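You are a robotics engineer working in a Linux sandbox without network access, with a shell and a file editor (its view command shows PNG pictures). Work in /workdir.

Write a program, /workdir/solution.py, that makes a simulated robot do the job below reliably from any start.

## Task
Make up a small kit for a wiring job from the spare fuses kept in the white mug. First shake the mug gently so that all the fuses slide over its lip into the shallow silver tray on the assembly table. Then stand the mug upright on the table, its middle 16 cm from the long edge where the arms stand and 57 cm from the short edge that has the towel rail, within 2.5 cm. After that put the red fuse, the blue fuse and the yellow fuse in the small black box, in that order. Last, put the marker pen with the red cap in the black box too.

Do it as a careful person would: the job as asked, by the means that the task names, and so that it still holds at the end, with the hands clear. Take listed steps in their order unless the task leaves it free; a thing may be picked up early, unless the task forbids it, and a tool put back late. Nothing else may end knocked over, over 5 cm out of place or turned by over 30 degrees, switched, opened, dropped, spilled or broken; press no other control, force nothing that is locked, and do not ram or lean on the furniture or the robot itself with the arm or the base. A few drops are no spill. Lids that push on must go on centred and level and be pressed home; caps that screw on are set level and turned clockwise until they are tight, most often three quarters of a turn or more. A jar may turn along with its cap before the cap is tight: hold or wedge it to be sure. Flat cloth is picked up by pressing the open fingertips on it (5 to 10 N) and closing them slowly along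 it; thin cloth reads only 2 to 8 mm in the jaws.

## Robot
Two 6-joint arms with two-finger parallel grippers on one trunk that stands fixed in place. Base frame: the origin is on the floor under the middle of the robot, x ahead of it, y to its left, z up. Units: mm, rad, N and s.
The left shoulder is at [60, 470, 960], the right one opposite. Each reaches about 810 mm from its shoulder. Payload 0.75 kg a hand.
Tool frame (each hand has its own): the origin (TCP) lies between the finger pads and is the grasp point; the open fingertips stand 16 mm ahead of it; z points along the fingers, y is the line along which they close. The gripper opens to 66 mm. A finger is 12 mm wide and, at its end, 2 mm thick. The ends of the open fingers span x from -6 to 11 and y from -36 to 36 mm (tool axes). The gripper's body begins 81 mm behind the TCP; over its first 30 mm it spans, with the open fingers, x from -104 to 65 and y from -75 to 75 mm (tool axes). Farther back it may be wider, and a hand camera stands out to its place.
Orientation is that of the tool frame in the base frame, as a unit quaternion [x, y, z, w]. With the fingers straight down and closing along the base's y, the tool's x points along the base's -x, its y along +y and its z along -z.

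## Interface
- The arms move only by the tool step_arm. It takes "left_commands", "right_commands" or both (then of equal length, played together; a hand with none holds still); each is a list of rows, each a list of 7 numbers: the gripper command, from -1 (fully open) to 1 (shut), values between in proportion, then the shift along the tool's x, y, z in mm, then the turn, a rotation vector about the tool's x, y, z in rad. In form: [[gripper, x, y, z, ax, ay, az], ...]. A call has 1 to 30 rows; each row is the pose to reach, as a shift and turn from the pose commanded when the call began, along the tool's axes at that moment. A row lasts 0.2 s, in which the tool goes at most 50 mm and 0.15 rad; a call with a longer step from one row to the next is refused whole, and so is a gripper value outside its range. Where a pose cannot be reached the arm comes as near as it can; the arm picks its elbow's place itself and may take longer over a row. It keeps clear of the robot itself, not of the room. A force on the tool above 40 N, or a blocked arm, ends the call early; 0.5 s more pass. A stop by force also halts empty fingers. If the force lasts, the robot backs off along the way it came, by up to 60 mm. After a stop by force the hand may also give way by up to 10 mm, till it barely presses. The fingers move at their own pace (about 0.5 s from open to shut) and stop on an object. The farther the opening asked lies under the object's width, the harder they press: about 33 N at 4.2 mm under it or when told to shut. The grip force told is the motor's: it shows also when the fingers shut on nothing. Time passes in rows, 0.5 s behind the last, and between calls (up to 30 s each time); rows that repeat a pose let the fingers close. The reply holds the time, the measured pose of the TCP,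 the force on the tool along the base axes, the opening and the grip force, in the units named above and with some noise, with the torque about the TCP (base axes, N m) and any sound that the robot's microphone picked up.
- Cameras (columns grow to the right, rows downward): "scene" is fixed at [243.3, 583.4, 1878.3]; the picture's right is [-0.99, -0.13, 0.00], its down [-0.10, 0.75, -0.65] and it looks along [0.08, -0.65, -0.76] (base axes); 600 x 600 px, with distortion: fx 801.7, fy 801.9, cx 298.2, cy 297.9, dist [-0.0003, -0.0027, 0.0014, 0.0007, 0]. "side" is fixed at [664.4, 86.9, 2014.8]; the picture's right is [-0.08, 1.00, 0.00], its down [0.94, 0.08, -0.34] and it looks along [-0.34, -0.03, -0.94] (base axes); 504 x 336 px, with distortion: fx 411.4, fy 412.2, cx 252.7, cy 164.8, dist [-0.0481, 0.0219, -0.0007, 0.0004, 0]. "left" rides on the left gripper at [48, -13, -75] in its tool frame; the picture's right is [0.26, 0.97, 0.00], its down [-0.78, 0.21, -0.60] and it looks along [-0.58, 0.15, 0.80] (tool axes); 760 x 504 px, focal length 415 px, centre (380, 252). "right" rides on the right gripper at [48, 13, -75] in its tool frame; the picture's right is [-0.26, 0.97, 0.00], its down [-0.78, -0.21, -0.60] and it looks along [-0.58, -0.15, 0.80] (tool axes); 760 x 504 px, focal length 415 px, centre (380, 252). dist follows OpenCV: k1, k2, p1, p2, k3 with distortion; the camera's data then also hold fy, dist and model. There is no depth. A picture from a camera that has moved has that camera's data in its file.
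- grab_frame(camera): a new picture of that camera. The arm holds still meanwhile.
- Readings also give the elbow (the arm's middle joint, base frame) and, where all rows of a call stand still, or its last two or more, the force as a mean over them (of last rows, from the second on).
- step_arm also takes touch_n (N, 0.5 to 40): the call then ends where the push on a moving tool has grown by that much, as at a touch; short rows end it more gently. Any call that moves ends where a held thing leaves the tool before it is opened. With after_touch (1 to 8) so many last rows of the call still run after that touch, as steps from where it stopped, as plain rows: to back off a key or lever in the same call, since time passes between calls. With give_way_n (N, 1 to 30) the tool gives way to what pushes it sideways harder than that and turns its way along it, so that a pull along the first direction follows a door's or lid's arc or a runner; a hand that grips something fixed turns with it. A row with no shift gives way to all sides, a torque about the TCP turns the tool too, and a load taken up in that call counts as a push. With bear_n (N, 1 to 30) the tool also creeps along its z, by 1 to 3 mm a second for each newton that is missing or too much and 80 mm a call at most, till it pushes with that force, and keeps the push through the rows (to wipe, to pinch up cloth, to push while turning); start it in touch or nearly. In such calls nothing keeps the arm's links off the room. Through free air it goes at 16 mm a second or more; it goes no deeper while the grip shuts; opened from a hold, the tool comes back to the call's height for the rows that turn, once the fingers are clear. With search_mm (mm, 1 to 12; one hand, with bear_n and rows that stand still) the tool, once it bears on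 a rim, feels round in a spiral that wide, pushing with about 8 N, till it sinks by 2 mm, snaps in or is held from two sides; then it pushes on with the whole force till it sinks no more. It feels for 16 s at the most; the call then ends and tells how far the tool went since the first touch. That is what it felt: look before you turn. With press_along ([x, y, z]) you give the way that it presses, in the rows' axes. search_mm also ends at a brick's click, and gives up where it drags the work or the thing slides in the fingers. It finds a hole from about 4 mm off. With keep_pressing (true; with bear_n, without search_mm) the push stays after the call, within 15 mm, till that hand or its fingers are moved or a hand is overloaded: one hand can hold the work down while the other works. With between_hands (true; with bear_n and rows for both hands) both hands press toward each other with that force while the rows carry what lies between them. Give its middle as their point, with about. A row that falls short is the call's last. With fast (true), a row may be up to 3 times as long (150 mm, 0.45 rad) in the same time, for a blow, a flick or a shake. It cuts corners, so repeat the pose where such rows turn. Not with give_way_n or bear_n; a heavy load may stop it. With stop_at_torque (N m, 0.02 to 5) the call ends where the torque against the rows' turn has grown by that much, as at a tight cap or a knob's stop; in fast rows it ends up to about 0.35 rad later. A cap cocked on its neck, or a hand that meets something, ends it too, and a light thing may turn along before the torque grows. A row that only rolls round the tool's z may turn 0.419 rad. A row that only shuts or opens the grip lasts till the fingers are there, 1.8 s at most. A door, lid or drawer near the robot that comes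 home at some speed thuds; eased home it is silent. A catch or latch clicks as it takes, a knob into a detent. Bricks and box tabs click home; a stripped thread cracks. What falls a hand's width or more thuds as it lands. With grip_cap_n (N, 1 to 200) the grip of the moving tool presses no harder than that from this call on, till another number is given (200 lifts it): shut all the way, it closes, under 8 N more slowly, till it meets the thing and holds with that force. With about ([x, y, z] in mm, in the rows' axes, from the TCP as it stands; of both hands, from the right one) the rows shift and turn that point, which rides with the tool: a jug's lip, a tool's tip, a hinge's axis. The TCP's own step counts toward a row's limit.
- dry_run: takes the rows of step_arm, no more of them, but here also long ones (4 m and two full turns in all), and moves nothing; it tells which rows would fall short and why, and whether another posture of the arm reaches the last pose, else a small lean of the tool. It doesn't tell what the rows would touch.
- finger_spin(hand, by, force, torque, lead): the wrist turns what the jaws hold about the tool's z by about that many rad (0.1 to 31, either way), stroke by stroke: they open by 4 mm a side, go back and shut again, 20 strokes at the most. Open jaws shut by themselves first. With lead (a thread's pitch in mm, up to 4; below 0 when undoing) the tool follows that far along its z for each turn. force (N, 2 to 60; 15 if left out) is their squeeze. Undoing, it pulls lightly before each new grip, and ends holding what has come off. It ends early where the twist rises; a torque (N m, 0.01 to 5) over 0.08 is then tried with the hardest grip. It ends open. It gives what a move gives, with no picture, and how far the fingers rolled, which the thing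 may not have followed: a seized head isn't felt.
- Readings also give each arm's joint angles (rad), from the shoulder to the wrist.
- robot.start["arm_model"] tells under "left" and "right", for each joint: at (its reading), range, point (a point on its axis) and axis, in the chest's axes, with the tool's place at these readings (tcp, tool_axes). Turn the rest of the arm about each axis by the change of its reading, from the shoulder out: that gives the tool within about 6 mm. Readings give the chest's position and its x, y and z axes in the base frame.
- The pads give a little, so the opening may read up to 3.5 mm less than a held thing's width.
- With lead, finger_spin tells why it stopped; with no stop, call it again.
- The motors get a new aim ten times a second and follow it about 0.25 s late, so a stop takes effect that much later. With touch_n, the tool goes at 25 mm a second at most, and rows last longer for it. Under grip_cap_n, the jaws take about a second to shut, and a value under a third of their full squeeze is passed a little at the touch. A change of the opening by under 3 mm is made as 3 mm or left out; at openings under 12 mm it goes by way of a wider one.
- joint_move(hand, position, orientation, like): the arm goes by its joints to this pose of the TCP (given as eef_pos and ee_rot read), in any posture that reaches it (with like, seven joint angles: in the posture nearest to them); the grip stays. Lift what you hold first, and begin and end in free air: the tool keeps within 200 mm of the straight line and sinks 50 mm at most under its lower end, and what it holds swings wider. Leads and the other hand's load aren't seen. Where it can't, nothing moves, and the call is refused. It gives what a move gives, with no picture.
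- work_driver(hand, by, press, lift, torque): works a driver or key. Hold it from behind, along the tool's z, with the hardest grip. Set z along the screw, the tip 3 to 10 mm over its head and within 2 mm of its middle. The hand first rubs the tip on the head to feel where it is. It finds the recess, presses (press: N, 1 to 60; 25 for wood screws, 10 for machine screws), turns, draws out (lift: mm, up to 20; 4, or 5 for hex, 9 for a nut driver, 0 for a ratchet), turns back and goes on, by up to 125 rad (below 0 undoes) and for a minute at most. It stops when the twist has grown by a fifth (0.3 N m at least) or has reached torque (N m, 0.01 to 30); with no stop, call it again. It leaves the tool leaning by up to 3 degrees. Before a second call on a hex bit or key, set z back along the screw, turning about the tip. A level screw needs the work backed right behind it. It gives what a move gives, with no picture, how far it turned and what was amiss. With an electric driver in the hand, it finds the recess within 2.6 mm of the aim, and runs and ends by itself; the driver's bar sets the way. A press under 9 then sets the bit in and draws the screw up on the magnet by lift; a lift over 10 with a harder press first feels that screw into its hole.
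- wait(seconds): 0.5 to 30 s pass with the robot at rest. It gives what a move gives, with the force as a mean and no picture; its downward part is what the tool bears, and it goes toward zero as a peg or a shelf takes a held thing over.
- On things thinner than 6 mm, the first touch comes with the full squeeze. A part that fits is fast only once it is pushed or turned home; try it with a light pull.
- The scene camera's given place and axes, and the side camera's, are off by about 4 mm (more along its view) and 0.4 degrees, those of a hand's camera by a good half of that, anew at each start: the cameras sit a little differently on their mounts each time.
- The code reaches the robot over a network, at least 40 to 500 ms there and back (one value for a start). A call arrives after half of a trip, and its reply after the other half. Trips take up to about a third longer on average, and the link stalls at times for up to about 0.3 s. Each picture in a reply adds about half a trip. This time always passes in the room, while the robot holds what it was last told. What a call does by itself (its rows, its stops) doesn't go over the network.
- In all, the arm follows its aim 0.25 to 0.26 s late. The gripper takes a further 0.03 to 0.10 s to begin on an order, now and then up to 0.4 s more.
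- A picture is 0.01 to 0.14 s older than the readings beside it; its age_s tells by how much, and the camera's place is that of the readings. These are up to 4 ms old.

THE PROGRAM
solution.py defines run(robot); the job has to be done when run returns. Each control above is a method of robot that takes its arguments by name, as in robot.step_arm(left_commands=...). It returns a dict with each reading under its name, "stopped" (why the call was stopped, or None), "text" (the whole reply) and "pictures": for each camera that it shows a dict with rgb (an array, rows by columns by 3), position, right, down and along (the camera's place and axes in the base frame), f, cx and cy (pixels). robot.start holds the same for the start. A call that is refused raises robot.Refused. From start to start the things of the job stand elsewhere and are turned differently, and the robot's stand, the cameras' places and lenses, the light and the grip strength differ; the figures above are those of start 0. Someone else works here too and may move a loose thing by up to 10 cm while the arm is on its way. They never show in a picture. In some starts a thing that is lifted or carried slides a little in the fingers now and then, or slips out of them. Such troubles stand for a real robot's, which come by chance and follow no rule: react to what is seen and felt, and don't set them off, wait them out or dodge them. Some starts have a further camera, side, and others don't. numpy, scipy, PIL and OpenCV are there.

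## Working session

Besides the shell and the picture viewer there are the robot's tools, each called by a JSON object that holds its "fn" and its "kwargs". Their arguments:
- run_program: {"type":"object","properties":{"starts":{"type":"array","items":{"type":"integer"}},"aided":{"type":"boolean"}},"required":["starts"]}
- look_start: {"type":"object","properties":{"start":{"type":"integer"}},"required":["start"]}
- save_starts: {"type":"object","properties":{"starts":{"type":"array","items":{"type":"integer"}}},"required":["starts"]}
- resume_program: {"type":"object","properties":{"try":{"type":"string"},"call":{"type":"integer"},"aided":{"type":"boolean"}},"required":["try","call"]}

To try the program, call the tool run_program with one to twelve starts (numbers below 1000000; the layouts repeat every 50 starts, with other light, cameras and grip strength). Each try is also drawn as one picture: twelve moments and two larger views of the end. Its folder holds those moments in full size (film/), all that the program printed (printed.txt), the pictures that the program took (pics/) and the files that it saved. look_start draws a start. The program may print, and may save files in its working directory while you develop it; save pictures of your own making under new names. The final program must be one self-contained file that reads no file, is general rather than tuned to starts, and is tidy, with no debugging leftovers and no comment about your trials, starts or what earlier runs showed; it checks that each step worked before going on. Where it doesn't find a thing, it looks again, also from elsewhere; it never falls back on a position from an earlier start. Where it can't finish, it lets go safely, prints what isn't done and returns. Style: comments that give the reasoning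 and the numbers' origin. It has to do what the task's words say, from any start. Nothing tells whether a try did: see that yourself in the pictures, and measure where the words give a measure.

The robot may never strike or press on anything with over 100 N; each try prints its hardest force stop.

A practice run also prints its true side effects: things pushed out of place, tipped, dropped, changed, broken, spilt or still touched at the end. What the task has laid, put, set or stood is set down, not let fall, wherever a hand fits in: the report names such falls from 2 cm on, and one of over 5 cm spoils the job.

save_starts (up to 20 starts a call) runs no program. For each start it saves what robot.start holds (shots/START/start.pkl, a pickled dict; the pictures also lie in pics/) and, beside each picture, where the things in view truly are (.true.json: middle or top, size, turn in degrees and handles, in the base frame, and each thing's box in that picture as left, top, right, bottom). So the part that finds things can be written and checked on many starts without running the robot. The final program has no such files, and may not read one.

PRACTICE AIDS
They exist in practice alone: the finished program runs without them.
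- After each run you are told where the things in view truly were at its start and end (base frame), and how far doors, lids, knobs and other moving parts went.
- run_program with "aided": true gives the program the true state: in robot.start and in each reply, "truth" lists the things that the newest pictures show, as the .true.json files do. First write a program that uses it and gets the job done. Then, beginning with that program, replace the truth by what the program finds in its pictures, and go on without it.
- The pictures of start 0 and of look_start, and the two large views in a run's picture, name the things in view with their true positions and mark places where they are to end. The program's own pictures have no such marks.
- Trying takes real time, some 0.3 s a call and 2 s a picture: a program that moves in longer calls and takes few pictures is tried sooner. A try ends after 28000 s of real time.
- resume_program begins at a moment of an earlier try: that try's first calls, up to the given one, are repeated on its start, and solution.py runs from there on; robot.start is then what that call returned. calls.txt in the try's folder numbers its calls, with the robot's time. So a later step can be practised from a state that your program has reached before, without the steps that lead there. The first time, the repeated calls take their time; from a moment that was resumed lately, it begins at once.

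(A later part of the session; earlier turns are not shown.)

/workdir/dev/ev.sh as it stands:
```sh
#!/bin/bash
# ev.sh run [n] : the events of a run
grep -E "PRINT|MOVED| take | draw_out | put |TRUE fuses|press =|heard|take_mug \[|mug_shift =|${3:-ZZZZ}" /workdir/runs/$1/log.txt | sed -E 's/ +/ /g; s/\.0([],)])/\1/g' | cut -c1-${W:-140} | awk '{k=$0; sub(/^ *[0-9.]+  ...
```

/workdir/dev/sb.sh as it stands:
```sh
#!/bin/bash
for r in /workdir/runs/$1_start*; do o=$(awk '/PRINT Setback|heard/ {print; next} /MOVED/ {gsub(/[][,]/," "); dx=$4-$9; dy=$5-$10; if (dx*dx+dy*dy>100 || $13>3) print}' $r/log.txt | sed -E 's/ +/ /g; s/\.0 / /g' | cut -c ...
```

{"fn": "run_program", "kwargs": {"starts": [284,290,267,277,261,232,233,235,236,237,239,241], "aided": true}}

```text
start 284: the program ran to its end; ended at 1680 s after 713 calls; force stops 0; side effects: none; picture: runs/037_start284/film.png
truly, at the start (base frame, mm): mug middle [562.0, 180.0, 967.0], turned -180.0 degrees; parts tray middle [567.0, 22.0, 935.0], turned -76.0 degrees; assembly table top [832.0, -173.0, 920.0], turned -90.0 degrees; fuse middle [582.0, 168.0, 931.0], turned -90.0 degrees; parts tray middle [581.0, -200.0, 947.0], turned -83.0 degrees; fuse middle [582.0, 195.0, 943.0], turned -98.0 degrees; marker pen middle [450.0, -45.0, 929.0], turned 75.0 degrees
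truly, at the end (base frame, mm): mug middle [566.0, 177.0, 967.0], turned -176.0 degrees; parts tray middle [566.0, 20.0, 935.0], turned -74.0 degrees; assembly table top [832.0, -173.0, 920.0], turned -90.0 degrees; fuse middle [612.0, -204.0, 928.0], turned 7.0 degrees; parts tray middle [585.0, -203.0, 947.0], turned -84.0 degrees; fuse middle [591.0, -171.0, 928.0], turned 28.0 degrees; fuse middle [561.0, -215.0, 928.0], turned -84.0 degrees; marker pen middle [589.0, -201.0, 941.0], turned 57.0 degrees
truly, parts that move: cap tester pump handle turns from 0 (shut) to 35 (open) degrees: -0 at the start, -0 to -0 on the way, -0 at the end; cap tester bleed button slides from 0 (shut) to 6 (open) mm: -0 at the start, -0 to -0 on the way, -0 at the end; ring filer crank turns from 0 (shut) to 360 (open) degrees: 0 at the start, 0 to 0 on the way, 0 at the end
All done. setbacks 5
RESULT mug axis [ 5.  -1.7] cpu 429 setbacks 5

start 290: the program ran to its end; ended at 632 s after 286 calls; force stops 0; side effects: none; picture: runs/037_start290/film.png
truly, at the start (base frame, mm): mug middle [412.0, 230.0, 967.0], turned -180.0 degrees; parts tray middle [474.0, 60.0, 935.0], turned 87.0 degrees; assembly table top [682.0, -123.0, 920.0], turned -90.0 degrees; fuse middle [432.0, 218.0, 931.0], turned -90.0 degrees; parts tray middle [414.0, -179.0, 947.0], turned -111.0 degrees; fuse middle [432.0, 243.0, 936.0], turned -90.0 degrees; fuse middle [432.0, 245.0, 943.0], turned -98.0 degrees; marker pen middle [306.0, 77.0, 929.0], turned -123.0 degrees; sponge middle [585.0, -300.0, 936.0]; spanner middle [575.0, 120.0, 923.0], turned -86.0 degrees
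truly, at the end (base frame, mm): mug middle [414.0, 216.0, 967.0], turned -177.0 degrees; parts tray middle [456.0, 58.0, 935.0], turned 88.0 degrees; assembly table top [682.0, -123.0, 920.0], turned -90.0 degrees; fuse middle [414.0, -148.0, 928.0], turned -108.0 degrees; parts tray middle [408.0, -176.0, 947.0], turned -111.0 degrees; fuse middle [407.0, -183.0, 928.0], turned 174.0 degrees; fuse middle [430.0, -214.0, 928.0], turned -153.0 degrees; marker pen middle [407.0, -180.0, 941.0], turned -157.0 degrees; radiator cap middle [570.0, 535.0, 935.0], turned -10.0 degrees; cap tester pump handle middle [656.0, 620.0, 1063.0], turned to -0.0 degrees (shut 0.0, open 35.0); sponge middle [585.0, -300.0, 936.0]; cap tester bleed button middle [634.0, 664.0, 941.0], slid to -0.0 (shut 0.0, open 6.0)
truly, parts that move: cap tester pump handle turns from 0 (shut) to 35 (open) degrees: -0 at the start, -0 to -0 on the way, -0 at the end; cap tester bleed button slides from 0 (shut) to 6 (open) mm: -0 at the start, -0 to -0 on the way, -0 at the end; ring filer crank turns from 0 (shut) to 360 (open) degrees: 0 at the start, 0 to 0 on the way, 0 at the end
All done. setbacks 0
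RESULT mug axis [  3. -13.] cpu 166 setbacks 0

start 267: the program ran to its end; ended at 597 s after 277 calls; force stops 0; side effects: none; picture: runs/037_start267/film.png
truly, at the start (base frame, mm): mug middle [512.0, 130.0, 967.0], turned -180.0 degrees; parts tray middle [558.0, -14.0, 935.0], turned 175.0 degrees; assembly table top [783.0, -223.0, 920.0], turned -90.0 degrees; fuse middle [532.0, 118.0, 931.0], turned -90.0 degrees; parts tray middle [451.0, -207.0, 947.0], turned -31.0 degrees; fuse middle [532.0, 143.0, 936.0], turned -90.0 degrees; fuse middle [532.0, 145.0, 943.0], turned -98.0 degrees; marker pen middle [410.0, -23.0, 929.0], turned -71.0 degrees; sponge middle [685.0, -400.0, 936.0]
truly, at the end (base frame, mm): mug middle [517.0, 119.0, 967.0], turned -174.0 degrees; parts tray middle [562.0, -17.0, 935.0], turned 175.0 degrees; assembly table top [783.0, -223.0, 920.0], turned -90.0 degrees; fuse middle [457.0, -204.0, 928.0], turned -23.0 degrees; parts tray middle [452.0, -207.0, 947.0], turned -31.0 degrees; fuse middle [425.0, -186.0, 928.0], turned -38.0 degrees; fuse middle [499.0, -202.0, 928.0], turned 95.0 degrees; marker pen middle [450.0, -209.0, 941.0], turned -77.0 degrees; radiator cap middle [670.0, 435.0, 935.0], turned -10.0 degrees; sponge middle [685.0, -400.0, 936.0]
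truly, parts that move: cap tester pump handle turns from 0 (shut) to 35 (open) degrees: -0 at the start, -0 to -0 on the way, -0 at the end; cap tester bleed button slides from 0 (shut) to 6 (open) mm: -0 at the start, -0 to -0 on the way, -0 at the end; ring filer crank turns from 0 (shut) to 360 (open) degrees: 0 at the start, 0 to 0 on the way, 0 at the end
All done. setbacks 1
RESULT mug axis [ 4.9 -9. ] cpu 175 setbacks 1

start 277: the program ran to its end; ended at 718 s after 335 calls; force stops 0; side effects: none; picture: runs/037_start277/film.png
truly, at the start (base frame, mm): mug middle [412.0, 230.0, 967.0], turned -180.0 degrees; parts tray middle [467.0, 59.0, 935.0], turned 79.0 degrees; assembly table top [682.0, -123.0, 920.0], turned -90.0 degrees; fuse middle [432.0, 218.0, 931.0], turned -90.0 degrees; parts tray middle [380.0, -161.0, 947.0], turned -147.0 degrees; fuse middle [432.0, 245.0, 943.0], turned -98.0 degrees; marker pen middle [306.0, 60.0, 929.0], turned 51.0 degrees; sponge middle [585.0, -300.0, 936.0]; spanner middle [575.0, 120.0, 923.0], turned -86.0 degrees; radiator cap middle [570.0, 535.0, 935.0], turned -10.0 degrees
truly, at the end (base frame, mm): mug middle [417.0, 222.0, 967.0], turned -151.0 degrees; parts tray middle [458.0, 52.0, 935.0], turned 79.0 degrees; assembly table top [682.0, -123.0, 920.0], turned -90.0 degrees; fuse middle [372.0, -159.0, 928.0], turned -65.0 degrees; parts tray middle [381.0, -159.0, 947.0], turned -147.0 degrees; fuse middle [418.0, -145.0, 928.0], turned -155.0 degrees; fuse middle [390.0, -189.0, 928.0], turned -155.0 degrees; marker pen middle [387.0, -161.0, 941.0], turned -7.0 degrees; radiator cap middle [570.0, 535.0, 935.0], turned -10.0 degrees; sponge middle [585.0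, -300.0, 936.0]; cap tester pump handle middle [656.0, 620.0, 1063.0], turned to -0.0 degrees (shut 0.0, open 35.0); cap tester bleed button middle [634.0, 664.0, 941.0], slid to -0.0 (shut 0.0, open 6.0)
truly, parts that move: cap tester pump handle turns from 0 (shut) to 35 (open) degrees: -0 at the start, -0 to -0 on the way, -0 at the end; cap tester bleed button slides from 0 (shut) to 6 (open) mm: -0 at the start, -0 to -0 on the way, -0 at the end; ring filer crank turns from 0 (shut) to 360 (open) degrees: 0 at the start, 0 to 0 on the way, 0 at the end
All done. setbacks 0
RESULT mug axis [3.6 1.2] cpu 211 setbacks 0

start 261: the program ran to its end; ended at 836 s after 356 calls; force stops 0; side effects: none; picture: runs/037_start261/film.png
truly, at the start (base frame, mm): mug middle [412.0, 230.0, 967.0], turned -180.0 degrees; parts tray middle [435.0, 66.0, 935.0], turned 82.0 degrees; assembly table top [682.0, -123.0, 920.0], turned -90.0 degrees; fuse middle [432.0, 218.0, 931.0], turned -90.0 degrees; parts tray middle [388.0, -123.0, 947.0], turned 12.0 degrees; fuse middle [432.0, 243.0, 936.0], turned -90.0 degrees; fuse middle [432.0, 245.0, 943.0], turned -98.0 degrees; marker pen middle [303.0, 51.0, 929.0], turned -120.0 degrees; sponge middle [585.0, -300.0, 936.0]; spanner middle [575.0, 120.0, 923.0], turned -86.0 degrees
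truly, at the end (base frame, mm): mug middle [417.0, 219.0, 967.0], turned -174.0 degrees; parts tray middle [440.0, 63.0, 935.0], turned 84.0 degrees; assembly table top [682.0, -123.0, 920.0], turned -90.0 degrees; fuse middle [387.0, -117.0, 928.0], turned 20.0 degrees; parts tray middle [379.0, -121.0, 947.0], turned 12.0 degrees; fuse middle [348.0, -113.0, 928.0], turned 155.0 degrees; fuse middle [402.0, -84.0, 932.0], turned 49.0 degrees; marker pen middle [380.0, -118.0, 941.0], turned 150.0 degrees; radiator cap middle [570.0, 535.0, 935.0], turned -10.0 degrees; cap tester pump handle middle [656.0, 620.0, 1063.0], turned to -0.0 degrees (shut 0.0, open 35.0); sponge middle [585.0, -300.0, 936.0]; cap tester bleed button middle [634.0, 664.0, 941.0], slid to -0.0 (shut 0.0, open 6.0)
truly, parts that move: cap tester pump handle turns from 0 (shut) to 35 (open) degrees: -0 at the start, -0 to -0 on the way, -0 at the end; cap tester bleed button slides from 0 (shut) to 6 (open) mm: -0 at the start, -0 to -0 on the way, -0 at the end; ring filer crank turns from 0 (shut) to 360 (open) degrees: 0 at the start, 0 to 0 on the way, 0 at the end
All done. setbacks 0
RESULT mug axis [ 5.9 -9. ] cpu 213 setbacks 0

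start 232: the program ran to its end; ended at 820 s after 380 calls; force stops 0; side effects: none; picture: runs/037_start232/film.png
truly, at the start (base frame, mm): mug middle [412.0, 130.0, 967.0], turned -180.0 degrees; parts tray middle [418.0, -109.0, 935.0], turned 3.0 degrees; fuse middle [432.0, 118.0, 931.0], turned -90.0 degrees; parts tray middle [406.0, -266.0, 947.0], turned -25.0 degrees; fuse middle [432.0, 143.0, 936.0], turned -90.0 degrees; fuse middle [432.0, 145.0, 943.0], turned -98.0 degrees; marker pen middle [308.0, 64.0, 929.0], turned -72.0 degrees; sponge middle [585.0, -400.0, 936.0]; spanner middle [575.0, 20.0, 923.0], turned -86.0 degrees; fuel injector middle [575.0, -170.0, 995.0], turned -90.0 degrees
truly, at the end (base frame, mm): mug middle [417.0, 129.0, 967.0], turned -173.0 degrees; parts tray middle [443.0, -97.0, 935.0], turned 6.0 degrees; fuse middle [415.0, -266.0, 928.0], turned 43.0 degrees; parts tray middle [409.0, -262.0, 947.0], turned -25.0 degrees; fuse middle [380.0, -239.0, 928.0], turned -137.0 degrees; fuse middle [458.0, -248.0, 928.0], turned 103.0 degrees; marker pen middle [411.0, -261.0, 941.0], turned -68.0 degrees; radiator cap middle [570.0, 435.0, 935.0], turned -10.0 degrees; sponge middle [585.0, -400.0, 936.0]; fuel injector middle [575.0, -170.0, 995.0], turned -90.0 degrees
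truly, parts that move: cap tester pump handle turns from 0 (shut) to 35 (open) degrees: -0 at the start, -0 to -0 on the way, -0 at the end; cap tester bleed button slides from 0 (shut) to 6 (open) mm: -0 at the start, -0 to -0 on the way, -0 at the end; ring filer crank turns from 0 (shut) to 360 (open) degrees: 0 at the start, 0 to 0 on the way, 0 at the end
All done. setbacks 3
RESULT mug axis [5.9 1.3] cpu 256 setbacks 3

start 233: the program ran to its end; ended at 569 s after 240 calls; force stops 0; side effects: none; picture: runs/037_start233/film.png
truly, at the start (base frame, mm): mug middle [412.0, 130.0, 967.0], turned -180.0 degrees; parts tray middle [442.0, -69.0, 935.0], turned 174.0 degrees; assembly table top [682.0, -223.0, 920.0], turned -90.0 degrees; fuse middle [432.0, 118.0, 931.0], turned -90.0 degrees; parts tray middle [362.0, -343.0, 947.0], turned 111.0 degrees; fuse middle [432.0, 145.0, 943.0], turned -98.0 degrees; marker pen middle [303.0, -155.0, 929.0], turned 72.0 degrees; radiator cap middle [570.0, 435.0, 935.0], turned -10.0 degrees; sponge middle [585.0, -400.0, 936.0]; cap tester pump handle middle [656.0, 520.0, 1063.0], turned to -0.0 degrees (shut 0.0, open 35.0); cap tester bleed button middle [634.0, 564.0, 941.0], slid to -0.0 (shut 0.0, open 6.0); fuel injector middle [575.0, -170.0, 995.0], turned -90.0 degrees
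truly, at the end (base frame, mm): mug middle [413.0, 130.0, 967.0], turned -168.0 degrees; parts tray middle [446.0, -71.0, 935.0], turned 173.0 degrees; assembly table top [682.0, -223.0, 920.0], turned -90.0 degrees; fuse middle [362.0, -335.0, 928.0], turned 37.0 degrees; parts tray middle [363.0, -343.0, 947.0], turned 112.0 degrees; fuse middle [385.0, -365.0, 928.0], turned 127.0 degrees; fuse middle [337.0, -370.0, 928.0], turned 112.0 degrees; marker pen middle [367.0, -336.0, 940.0], turned 153.0 degrees; radiator cap middle [570.0, 435.0, 935.0], turned -10.0 degrees; sponge middle [585.0, -400.0, 936.0]; cap tester pump handle middle [656.0, 520.0, 1063.0], turned to -0.0 degrees (shut 0.0, open 35.0); cap tester bleed button middle [634.0, 564.0, 941.0], slid to -0.0 (shut 0.0, open 6.0); fuel injector middle [575.0, -170.0, 995.0], turned -90.0 degrees
truly, parts that move: cap tester pump handle turns from 0 (shut) to 35 (open) degrees: -0 at the start, -0 to -0 on the way, -0 at the end; cap tester bleed button slides from 0 (shut) to 6 (open) mm: -0 at the start, -0 to -0 on the way, -0 at the end; ring filer crank turns from 0 (shut) to 360 (open) degrees: 0 at the start, 0 to 0 on the way, 0 at the end
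All done. setbacks 0
RESULT mug axis [1.6 4. ] cpu 136 setbacks 0

start 235: the program ran to its end; ended at 675 s after 298 calls; force stops 0; side effects: none; picture: runs/037_start235/film.png
truly, at the start (base frame, mm): mug middle [412.0, 230.0, 967.0], turned -180.0 degrees; parts tray middle [438.0, -18.0, 935.0], turned -6.0 degrees; assembly table top [682.0, -123.0, 920.0], turned -90.0 degrees; fuse middle [432.0, 218.0, 931.0], turned -90.0 degrees; parts tray middle [412.0, -239.0, 947.0], turned 165.0 degrees; fuse middle [432.0, 243.0, 936.0], turned -90.0 degrees; fuse middle [432.0, 245.0, 943.0], turned -98.0 degrees; marker pen middle [302.0, -1.0, 929.0], turned 107.0 degrees; sponge middle [585.0, -300.0, 936.0]; spanner middle [575.0, 120.0, 923.0], turned -86.0 degrees; radiator cap middle [570.0, 535.0, 935.0], turned -10.0 degrees
truly, at the end (base frame, mm): mug middle [419.0, 225.0, 967.0], turned -180.0 degrees; parts tray middle [433.0, -25.0, 935.0], turned -7.0 degrees; assembly table top [682.0, -123.0, 920.0], turned -90.0 degrees; fuse middle [410.0, -238.0, 928.0], turned 151.0 degrees; parts tray middle [412.0, -240.0, 947.0], turned 165.0 degrees; fuse middle [431.0, -273.0, 928.0], turned 123.0 degrees; fuse middle [450.0, -235.0, 928.0], turned -74.0 degrees; marker pen middle [410.0, -236.0, 941.0], turned 125.0 degrees; radiator cap middle [570.0, 535.0, 935.0], turned -10.0 degrees; sponge middle [585.0, -300.0, 936.0]; cap tester pump handle middle [656.0, 620.0, 1063.0], turned to -0.0 degrees (shut 0.0, open 35.0); cap tester bleed button middle [634.0, 664.0, 941.0], slid to -0.0 (shut 0.0, open 6.0)
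truly, parts that move: cap tester pump handle turns from 0 (shut) to 35 (open) degrees: -0 at the start, -0 to -0 on the way, -0 at the end; cap tester bleed button slides from 0 (shut) to 6 (open) mm: -0 at the start, -0 to -0 on the way, -0 at the end; ring filer crank turns from 0 (shut) to 360 (open) degrees: 0 at the start, 0 to 0 on the way, 0 at the end
All done. setbacks 0
RESULT mug axis [ 8. -5.] cpu 181 setbacks 0

start 236: the program ran to its end; ended at 702 s after 293 calls; force stops 0; side effects: none; picture: runs/037_start236/film.png
truly, at the start (base frame, mm): mug middle [362.0, 180.0, 967.0], turned -180.0 degrees; parts tray middle [395.0, 5.0, 935.0], turned 102.0 degrees; assembly table top [632.0, -173.0, 920.0], turned -90.0 degrees; fuse middle [382.0, 168.0, 931.0], turned -90.0 degrees; parts tray middle [403.0, -304.0, 947.0], turned -15.0 degrees; fuse middle [382.0, 193.0, 936.0], turned -90.0 degrees; fuse middle [382.0, 195.0, 943.0], turned -98.0 degrees; marker pen middle [253.0, -123.0, 929.0], turned 121.0 degrees; sponge middle [535.0, -350.0, 936.0]; spanner middle [525.0, 70.0, 923.0], turned -86.0 degrees; fuel injector middle [525.0, -120.0, 995.0], turned -90.0 degrees; fitted oil filter middle [650.0, 40.0, 1028.0], turned -90.0 degrees; piston middle [620.0, -230.0, 972.0], turned -70.0 degrees
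truly, at the end (base frame, mm): mug middle [370.0, 174.0, 967.0], turned -168.0 degrees; parts tray middle [394.0, 5.0, 935.0], turned 103.0 degrees; assembly table top [632.0, -173.0, 920.0], turned -90.0 degrees; fuse middle [395.0, -297.0, 928.0], turned -136.0 degrees; parts tray middle [402.0, -304.0, 947.0], turned -15.0 degrees; fuse middle [421.0, -332.0, 928.0], turned 33.0 degrees; fuse middle [417.0, -270.0, 932.0], turned 69.0 degrees; marker pen middle [401.0, -300.0, 942.0], turned 127.0 degrees; sponge middle [535.0, -350.0, 936.0]; piston middle [620.0, -230.0, 972.0], turned -70.0 degrees
truly, parts that move: cap tester pump handle turns from 0 (shut) to 35 (open) degrees: -0 at the start, -0 to -0 on the way, -0 at the end; cap tester bleed button slides from 0 (shut) to 6 (open) mm: -0 at the start, -0 to -0 on the way, -0 at the end; ring filer crank turns from 0 (shut) to 360 (open) degrees: 0 at the start, 0 to 0 on the way, 0 at the end
All done. setbacks 0
RESULT mug axis [ 8.6 -2. ] cpu 176 setbacks 0

start 237: the program ran to its end; ended at 1406 s after 549 calls; force stops 0; side effects: none; picture: runs/037_start237/film.png
truly, at the start (base frame, mm): mug middle [412.0, 130.0, 967.0], turned -180.0 degrees; parts tray middle [447.0, -54.0, 935.0], turned 10.0 degrees; assembly table top [682.0, -223.0, 920.0], turned -90.0 degrees; fuse middle [432.0, 118.0, 931.0], turned -90.0 degrees; parts tray middle [429.0, -313.0, 947.0], turned 78.0 degrees; fuse middle [432.0, 143.0, 936.0], turned -90.0 degrees; fuse middle [432.0, 145.0, 943.0], turned -98.0 degrees; marker pen middle [313.0, -148.0, 929.0], turned -110.0 degrees; radiator cap middle [570.0, 435.0, 935.0], turned -10.0 degrees; sponge middle [585.0,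 -400.0, 936.0]; cap tester pump handle middle [656.0, 520.0, 1063.0], turned to -0.0 degrees (shut 0.0, open 35.0); cap tester bleed button middle [634.0, 564.0, 941.0], slid to -0.0 (shut 0.0, open 6.0); fuel injector middle [575.0, -170.0, 995.0], turned -90.0 degrees
truly, at the end (base frame, mm): mug middle [417.0, 125.0, 967.0], turned -158.0 degrees; parts tray middle [456.0, -72.0, 935.0], turned 10.0 degrees; assembly table top [682.0, -223.0, 920.0], turned -90.0 degrees; fuse middle [420.0, -321.0, 928.0], turned -67.0 degrees; parts tray middle [430.0, -310.0, 947.0], turned 78.0 degrees; fuse middle [448.0, -268.0, 928.0], turned 165.0 degrees; fuse middle [466.0, -293.0, 933.0], turned -60.0 degrees; marker pen middle [431.0, -312.0, 941.0], turned -60.0 degrees; radiator cap middle [570.0, 435.0, 935.0], turned -10.0 degrees; sponge middle [585.0, -400.0, 936.0]; fuel injector middle [575.0, -170.0, 995.0], turned -90.0 degrees
truly, parts that move: cap tester pump handle turns from 0 (shut) to 35 (open) degrees: -0 at the start, -0 to -0 on the way, -0 at the end; cap tester bleed button slides from 0 (shut) to 6 (open) mm: -0 at the start, -0 to -0 on the way, -0 at the end; ring filer crank turns from 0 (shut) to 360 (open) degrees: 0 at the start, 0 to 0 on the way, 0 at the end
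All done. setbacks 6
RESULT mug axis [4.6 2.1] cpu 376 setbacks 6

start 239: the program ran to its end; ended at 484 s after 239 calls; force stops 0; side effects: none; picture: runs/037_start239/film.png
truly, at the start (base frame, mm): mug middle [412.0, 80.0, 967.0], turned -180.0 degrees; parts tray middle [430.0, -90.0, 935.0], turned -90.0 degrees; assembly table top [682.0, -272.0, 920.0], turned -90.0 degrees; fuse middle [432.0, 68.0, 931.0], turned -90.0 degrees; parts tray middle [386.0, -358.0, 947.0], turned 134.0 degrees; fuse middle [432.0, 95.0, 943.0], turned -98.0 degrees; marker pen middle [335.0, -83.0, 929.0], turned 79.0 degrees; radiator cap middle [570.0, 385.0, 935.0], turned -10.0 degrees; sponge middle [585.0, -450.0, 936.0]; cap tester pump handle middle [656.0, 470.0, 1063.0], turned to -0.0 degrees (shut 0.0, open 35.0); cap tester bleed button middle [634.0, 514.0, 941.0], slid to -0.0 (shut 0.0, open 6.0); fuel injector middle [575.0, -220.0, 995.0], turned -90.0 degrees; piston middle [670.0, -330.0, 972.0], turned -70.0 degrees
truly, at the end (base frame, mm): mug middle [413.0, 82.0, 967.0], turned 174.0 degrees; parts tray middle [432.0, -91.0, 935.0], turned -90.0 degrees; assembly table top [682.0, -272.0, 920.0], turned -90.0 degrees; fuse middle [383.0, -363.0, 928.0], turned -156.0 degrees; parts tray middle [379.0, -358.0, 947.0], turned 135.0 degrees; fuse middle [361.0, -327.0, 928.0], turned 8.0 degrees; fuse middle [413.0, -357.0, 933.0], turned 174.0 degrees; marker pen middle [376.0, -354.0, 941.0], turned -84.0 degrees; sponge middle [585.0, -450.0, 936.0]; radiator cap middle [570.0, 385.0, 935.0], turned -10.0 degrees; cap tester pump handle middle [656.0, 470.0, 1063.0], turned to -0.0 degrees (shut 0.0, open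 35.0); cap tester bleed button middle [634.0, 514.0, 941.0], slid to -0.0 (shut 0.0, open 6.0); fuel injector middle [575.0, -220.0, 995.0], turned -90.0 degrees; piston middle [670.0, -330.0, 972.0], turned -70.0 degrees
truly, parts that move: cap tester pump handle turns from 0 (shut) to 35 (open) degrees: -0 at the start, -0 to -0 on the way, -0 at the end; cap tester bleed button slides from 0 (shut) to 6 (open) mm: -0 at the start, -0 to -0 on the way, -0 at the end; ring filer crank turns from 0 (shut) to 360 (open) degrees: 0 at the start, 0 to 0 on the way, 0 at the end
All done. setbacks 0
RESULT mug axis [ 1.9 -1. ] cpu 142 setbacks 0

start 241: the program ran to its end; ended at 911 s after 362 calls; force stops 0; side effects: none; picture: runs/037_start241/film.png
truly, at the start (base frame, mm): mug middle [462.0, 130.0, 967.0], turned -180.0 degrees; parts tray middle [501.0, -32.0, 935.0], turned -93.0 degrees; assembly table top [732.0, -223.0, 920.0], turned -90.0 degrees; fuse middle [482.0, 118.0, 931.0], turned -90.0 degrees; parts tray middle [466.0, -321.0, 947.0], turned 165.0 degrees; fuse middle [482.0, 145.0, 943.0], turned -98.0 degrees; marker pen middle [356.0, -81.0, 929.0], turned -126.0 degrees; radiator cap middle [620.0, 435.0, 935.0], turned -10.0 degrees; sponge middle [635.0, -400.0, 936.0]
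truly, at the end (base frame, mm): mug middle [468.0, 119.0, 967.0], turned -148.0 degrees; parts tray middle [497.0, -49.0, 935.0], turned -93.0 degrees; assembly table top [732.0, -223.0, 920.0], turned -90.0 degrees; fuse middle [489.0, -302.0, 928.0], turned -53.0 degrees; parts tray middle [466.0, -316.0, 947.0], turned 165.0 degrees; fuse middle [444.0, -321.0, 928.0], turned -110.0 degrees; fuse middle [493.0, -341.0, 928.0], turned 39.0 degrees; marker pen middle [465.0, -314.0, 941.0], turned -151.0 degrees; radiator cap middle [620.0, 435.0, 935.0], turned -10.0 degrees; sponge middle [635.0, -400.0, 936.0]
truly, parts that move: cap tester bleed button slides from 0 (shut) to 6 (open) mm: -0 at the start, -0 to -0 on the way, -0 at the end; cap tester pump handle turns from 0 (shut) to 35 (open) degrees: -0 at the start, -0 to -0 on the way, -0 at the end; ring filer crank turns from 0 (shut) to 360 (open) degrees: 0 at the start, 0 to 0 on the way, 0 at the end
All done. setbacks 2
RESULT mug axis [ 4.1 -0.9] cpu 216 setbacks 2
```

```bash
cd /workdir; dev/sb.sh 037 12; for r in 284 232 237 241; do echo "== $r"; W=120 dev/ev.sh 037_start$r 200 "pull_tray =|slide_tray|find_lost" | grep -E " take | draw_out |Setback|pull_tray|slide_tray|find_lost| put " | cut -c1-100; done | head -120
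```

```text
== 037_start232
 187.7 PRINT Setback: a finger landed beside the yellow fuse on something else
 343.5 PRINT Setback: a finger landed beside the blue fuse on something else
 538.7 PRINT Setback: the fingers didn't close on the blue fuse alone
 552.5 MOVED tray 427 -102 935 4 -> 443 -100 935 6 0
== 037_start235
 225.3 MOVED tray 438 -18 935 -6 -> 431 -90 935 -6 0
 668.7 MOVED tray 432 -85 935 -6 -> 433 -25 935 -7 0
== 037_start237
 223.9 MOVED tray 447 -54 935 10 -> 450 -140 935 12 0
 296.1 PRINT Setback: the fingers didn't close on the red fuse alone
 386.9 PRINT Setback: the fingers didn't close on the red fuse alone
 521.3 MOVED tray 447 -136 935 12 -> 454 -145 935 11 0
 615.4 PRINT Setback: the blue fuse isn't where it was
 699.7 PRINT Setback: the blue fuse isn't where it was
1105.1 PRINT Setback: the blue fuse isn't where it was
1161.1 PRINT Setback: can't find the blue fuse
1399.7 MOVED tray 459 -144 935 11 -> 456 -72 935 10 0
== 037_start241
 313.2 PRINT Setback: a finger landed beside the blue fuse on something else
 387.8 PRINT Setback: the fingers didn't close on the blue fuse alone
== 037_start261
 320.9 MOVED tray 436 66 935 82 -> 425 45 935 82 0
 830.6 MOVED tray 434 53 935 84 -> 440 63 935 84 0
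== 037_start267
 303.5 PRINT Setback: the right arm can't reach that far
== 037_start277
 449.1 MOVED tray 467 59 935 79 -> 421 17 935 79 0
 713.2 MOVED tray 421 17 935 79 -> 458 52 935 79 0
== 037_start284
 207.3 MOVED tray 567 22 935 -77 -> 552 -4 935 -76 0
 459.3 PRINT Setback: a finger landed beside the red fuse on something else
 592.4 PRINT Setback: the fingers didn't close on the red fuse alone
 776.8 PRINT Setback: the fingers didn't close on the red fuse alone
 943.5 PRINT Setback: a finger landed beside the red fuse on something else
1008.5 PRINT Setback: the left arm can't reach that far
1674.4 MOVED tray 557 6 935 -73 -> 566 20 935 -74 0
== 037_start290
 299.7 MOVED tray 474 61 935 87 -> 413 -1 935 88 0
 626 MOVED tray 406 3 935 88 -> 456 58 935 88 0
== 284
 163.8 slide_tray Plan(2.0 at [564.4 -44.8 946.9] h 18 p 50 open 22) [-15. -25. 0.]
 203.5 pull_tray = True 
 226.8 pull_tray = False 
 239.1 draw_out left red fuse Plan(8.7 at [506.1 59.7 951. ] h -27 p 60 open 0)
 317.1 pull_tray = False 
 328.8 take left red fuse Plan(2.2 at [529.8 39. 941.9] h -52 p 60 open 45)
 361.4 put left tray
 426.9 pull_tray = False 
 426.9 take right red fuse Plan(9.0 at [536.8 33.6 945.7] h 46 p 50 open 40)
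 459.3 PRINT Setback: a finger landed beside the red fuse on something else
 487.5 pull_tray = False 
 487.5 draw_out right red fuse Plan(7.3 at [515.1 21.4 949.1] h 48 p 55 open 0)
 555.7 pull_tray = False 
 555.7 take right red fuse Plan(7.6 at [550.8 19.8 945.6] h 41 p 48 open 56)
 592.4 PRINT Setback: the fingers didn't close on the red fuse alone
 620.7 pull_tray = False 
 637.2 take left red fuse Plan(3.3 at [543.4 11.1 936.9] h -37 p 50 open 45)
 667.2 put left tray
 731.8 pull_tray = False 
 746.8 take left red fuse Plan(4.2 at [536.4 7.8 941.2] h -72 p 50 open 37)
 776.8 PRINT Setback: the fingers didn't close on the red fuse alone
 806.2 pull_tray = False 
 806.2 take right blue fuse Plan(3.4 at [551.6 -32.6 956.3] h 4 p 40 open 32)
 832.9 pull_tray = False 
 832.9 take right blue fuse Plan(4.2 at [550.6 -30.3 951.4] h 10 p 50 open 32)
 859.0 pull_tray = False 
 859.0 draw_out right red fuse Plan(8.6 at [534.6 -1.7 948.5] h 44 p 50 open 0)
 922.0 pull_tray = False 
 922.0 take right red fuse Plan(6.8 at [558. 23.6 948.7] h 29 p 40 open 56)
 943.5 PRINT Setback: a finger landed beside the red fuse on something else
 968.4 pull_tray = False 
 974.5 draw_out left red fuse Plan(3.8 at [532.8 37. 949.1] h -42 p 55 open 0)
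1008.5 PRINT Setback: the left arm can't reach that far
1033.6 pull_tray = False 
1033.6 take right blue fuse Plan(3.0 at [546.3 -39.4 951.7] h 3 p 40 open 32)
1069.4 put right tray
1125.4 pull_tray = False 
1125.4 take right red fuse Plan(6.6 at [548.5 -1.9 944.5] h 22 p 50 open 56)
1165.1 put right box
1218.1 take right blue fuse Plan(2.5 at [531.6 44.6 954.7] h 49 p 40 open 32)
1243.0 pull_tray = False 
1243.0 take right blue fuse Plan(2.5 at [528.7 44.7 955.4] h 41 p 40 open 32)
1273.3 put right box
1344.1 pull_tray = False 
1350.4 take left yellow fuse Plan(15.7 at [585.2 -8.1 940.8] h -40 p 40 open 40)
1386.6 put left tray
1451.5 pull_tray = False 
1451.5 take right yellow fuse Plan(5.7 at [556.4 49.8 948.2] h 35 p 40 open 45)
1488.0 put right box
1553.9 take right pen Plan(0.7 at [443.8 -26.1 945.2] h 79 p 60 open 34)
1582.5 put right box
1639.4 slide_tray Plan(1.7 at [560.6 -61.1 947.5] h 21 p 50 open 22) [ 8.7 13.1 -0. ]
== 232
 144.4 take right yellow fuse Plan(1.3 at [ 445.5 -114.6 947.6] h 42 p 70 open 45)
 187.7 PRINT Setback: a finger landed beside the yellow fuse on something else
 202.0 take right red fuse Plan(2.1 at [ 415.2 -133. 943. ] h 59 p 68 open 45)
 250.6 put right box
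 299.3 take right blue fuse Plan(16.4 at [ 468.2 -123.6 938. ] h -14 p 50 open 40)
 343.5 PRINT Setback: a finger landed beside the blue fuse on something else
 361.4 draw_out right blue fuse Plan(7.6 at [ 476.9 -135.4 950.1] h -7 p 60 open 0)
 423.1 take right yellow fuse Plan(1.7 at [ 423.4 -118.4 937.3] h -175 p 80 open 45)
 465.9 put right tray
 505.0 take right blue fuse Plan(3.6 at [ 462.4 -124.5 936.5] h -89 p 80 open 45)
 538.7 PRINT Setback: the fingers didn't close on the blue fuse alone
 558.6 take right blue fuse Plan(1.0 at [456.4 -95.1 940.8] h 52 p 60 open 45)
 603.4 put right box
 658.4 take right yellow fuse Plan(0.1 at [ 411.3 -119.4 939.8] h -251 p 80 open 45)
 692.7 put right box
 749.3 take right pen Plan(0.8 at [307.6 62.6 942.8] h -249 p 60 open 34)
 772.6 put right box
== 237
 180.1 slide_tray Plan(0.2 at [368.9 -61.1 948.6] h -259 p 80 open 22) [ 5. -90. 0.]
 218.6 pull_tray = True 
 227.9 draw_out right red fuse Plan(7.8 at [ 485.3 -170.7 946.1] h -26 p 55 open 0)
 262.5 take right red fuse Plan(23.9 at [ 493.3 -177.3 948.3] h 10 p 60 open 32)
 296.1 PRINT Setback: the fingers didn't close on the red fuse alone
 316.8 draw_out right red fuse Plan(13.3 at [ 488.8 -171.6 948.8] h -10 p 55 open 0)
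 348.9 take right red fuse Plan(24.8 at [ 485.1 -178.8 943.9] h -165 p 60 open 32)
 386.9 PRINT Setback: the fingers didn't close on the red fuse alone
 409.8 draw_out right red fuse Plan(14.7 at [ 493.3 -167.1 950.1] h 5 p 55 open 0)
 467.9 take right red fuse Plan(14.7 at [ 476.7 -152. 937.4] h -228 p 60 open 48)
 516.1 put right box
 573.3 take right blue fuse Plan(1.3 at [ 457.8 -127.6 953.2] h -258 p 49 open 45)
 595.3 take right blue fuse Plan(5.9 at [ 467.3 -126.5 945.5] h -85 p 80 open 45)
 615.4 PRINT Setback: the blue fuse isn't where it was
 636.8 take right blue fuse Plan(2.0 at [ 451.3 -134.1 948.6] h -259 p 53 open 32)
 665.2 draw_out right blue fuse Plan(4.7 at [ 468.1 -130.4 953.1] h 85 p 55 open 0)
 682.7 take right blue fuse Plan(0.8 at [ 467.7 -138.7 945.4] h -86 p 77 open 45)
 699.7 PRINT Setback: the blue fuse isn't where it was
 720.7 take right yellow fuse Plan(2.3 at [ 461.4 -109.9 950.8] h -265 p 60 open 45)
 757.9 put right tray
 804.8 take right yellow fuse Plan(0.2 at [ 427.2 -165. 947.7] h -97 p 80 open 45)
 845.7 put right tray
 891.2 take right yellow fuse Plan(0.5 at [ 417.9 -138.8 947.4] h -251 p 80 open 45)
 930.0 put right tray
 973.8 draw_out right blue fuse Plan(2.1 at [ 452.3 -132.2 948.3] h -259 p 70 open 0)
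 994.3 take right blue fuse Plan(0.9 at [ 468.5 -141.8 943.9] h 71 p 70 open 45)
1035.4 put right box
1087.6 find_lost blue fuse
1094.0 take right blue fuse Plan(0.3 at [ 269.6 -520.6 940.5] h 8 p 80 open 45)
1105.1 PRINT Setback: the blue fuse isn't where it was
1128.3 find_lost blue fuse
1161.1 PRINT Setback: can't find the blue fuse
1180.0 take right yellow fuse Plan(1.0 at [ 440.4 -286.6 946. ] h 76 p 80 open 45)
1213.6 put right box
1273.5 take right pen Plan(0.0 at [ 310.9 -146.2 936.9] h 72 p 90 open 34)
1303.9 put right box
1359.9 slide_tray Plan(0.0 at [ 381.8 -159.7 948.1] h -258 p 90 open 22) [-4.4 75.2 -0. ]
== 241
 170.0 take right red fuse Plan(1.8 at [525.6 -75.1 943.5] h -11 p 50 open 45)
 212.8 put right box
 274.2 take right blue fuse Plan(5.3 at [473.5 -23.7 934. ] h -186 p 60 open 48)
 313.2 PRINT Setback: a finger landed beside the blue fuse on something else
 336.7 take right blue fuse Plan(6.6 at [474.3 -20.9 934.9] h -187 p 60 open 48)
 387.8 PRINT Setback: the fingers didn't close on the blue fuse alone
 411.2 draw_out right blue fuse Plan(4.0 at [462.2 -28.7 942.2] h -267 p 60 open 0)
 484.8 take right yellow fuse Plan(3.0 at [513.9 -53.8 937.6] h -7 p 50 open 48)
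 533.8 put right tray
 585.8 take right blue fuse Plan(1.7 at [478.9 -49.4 937. ] h -88 p 60 open 45)
```

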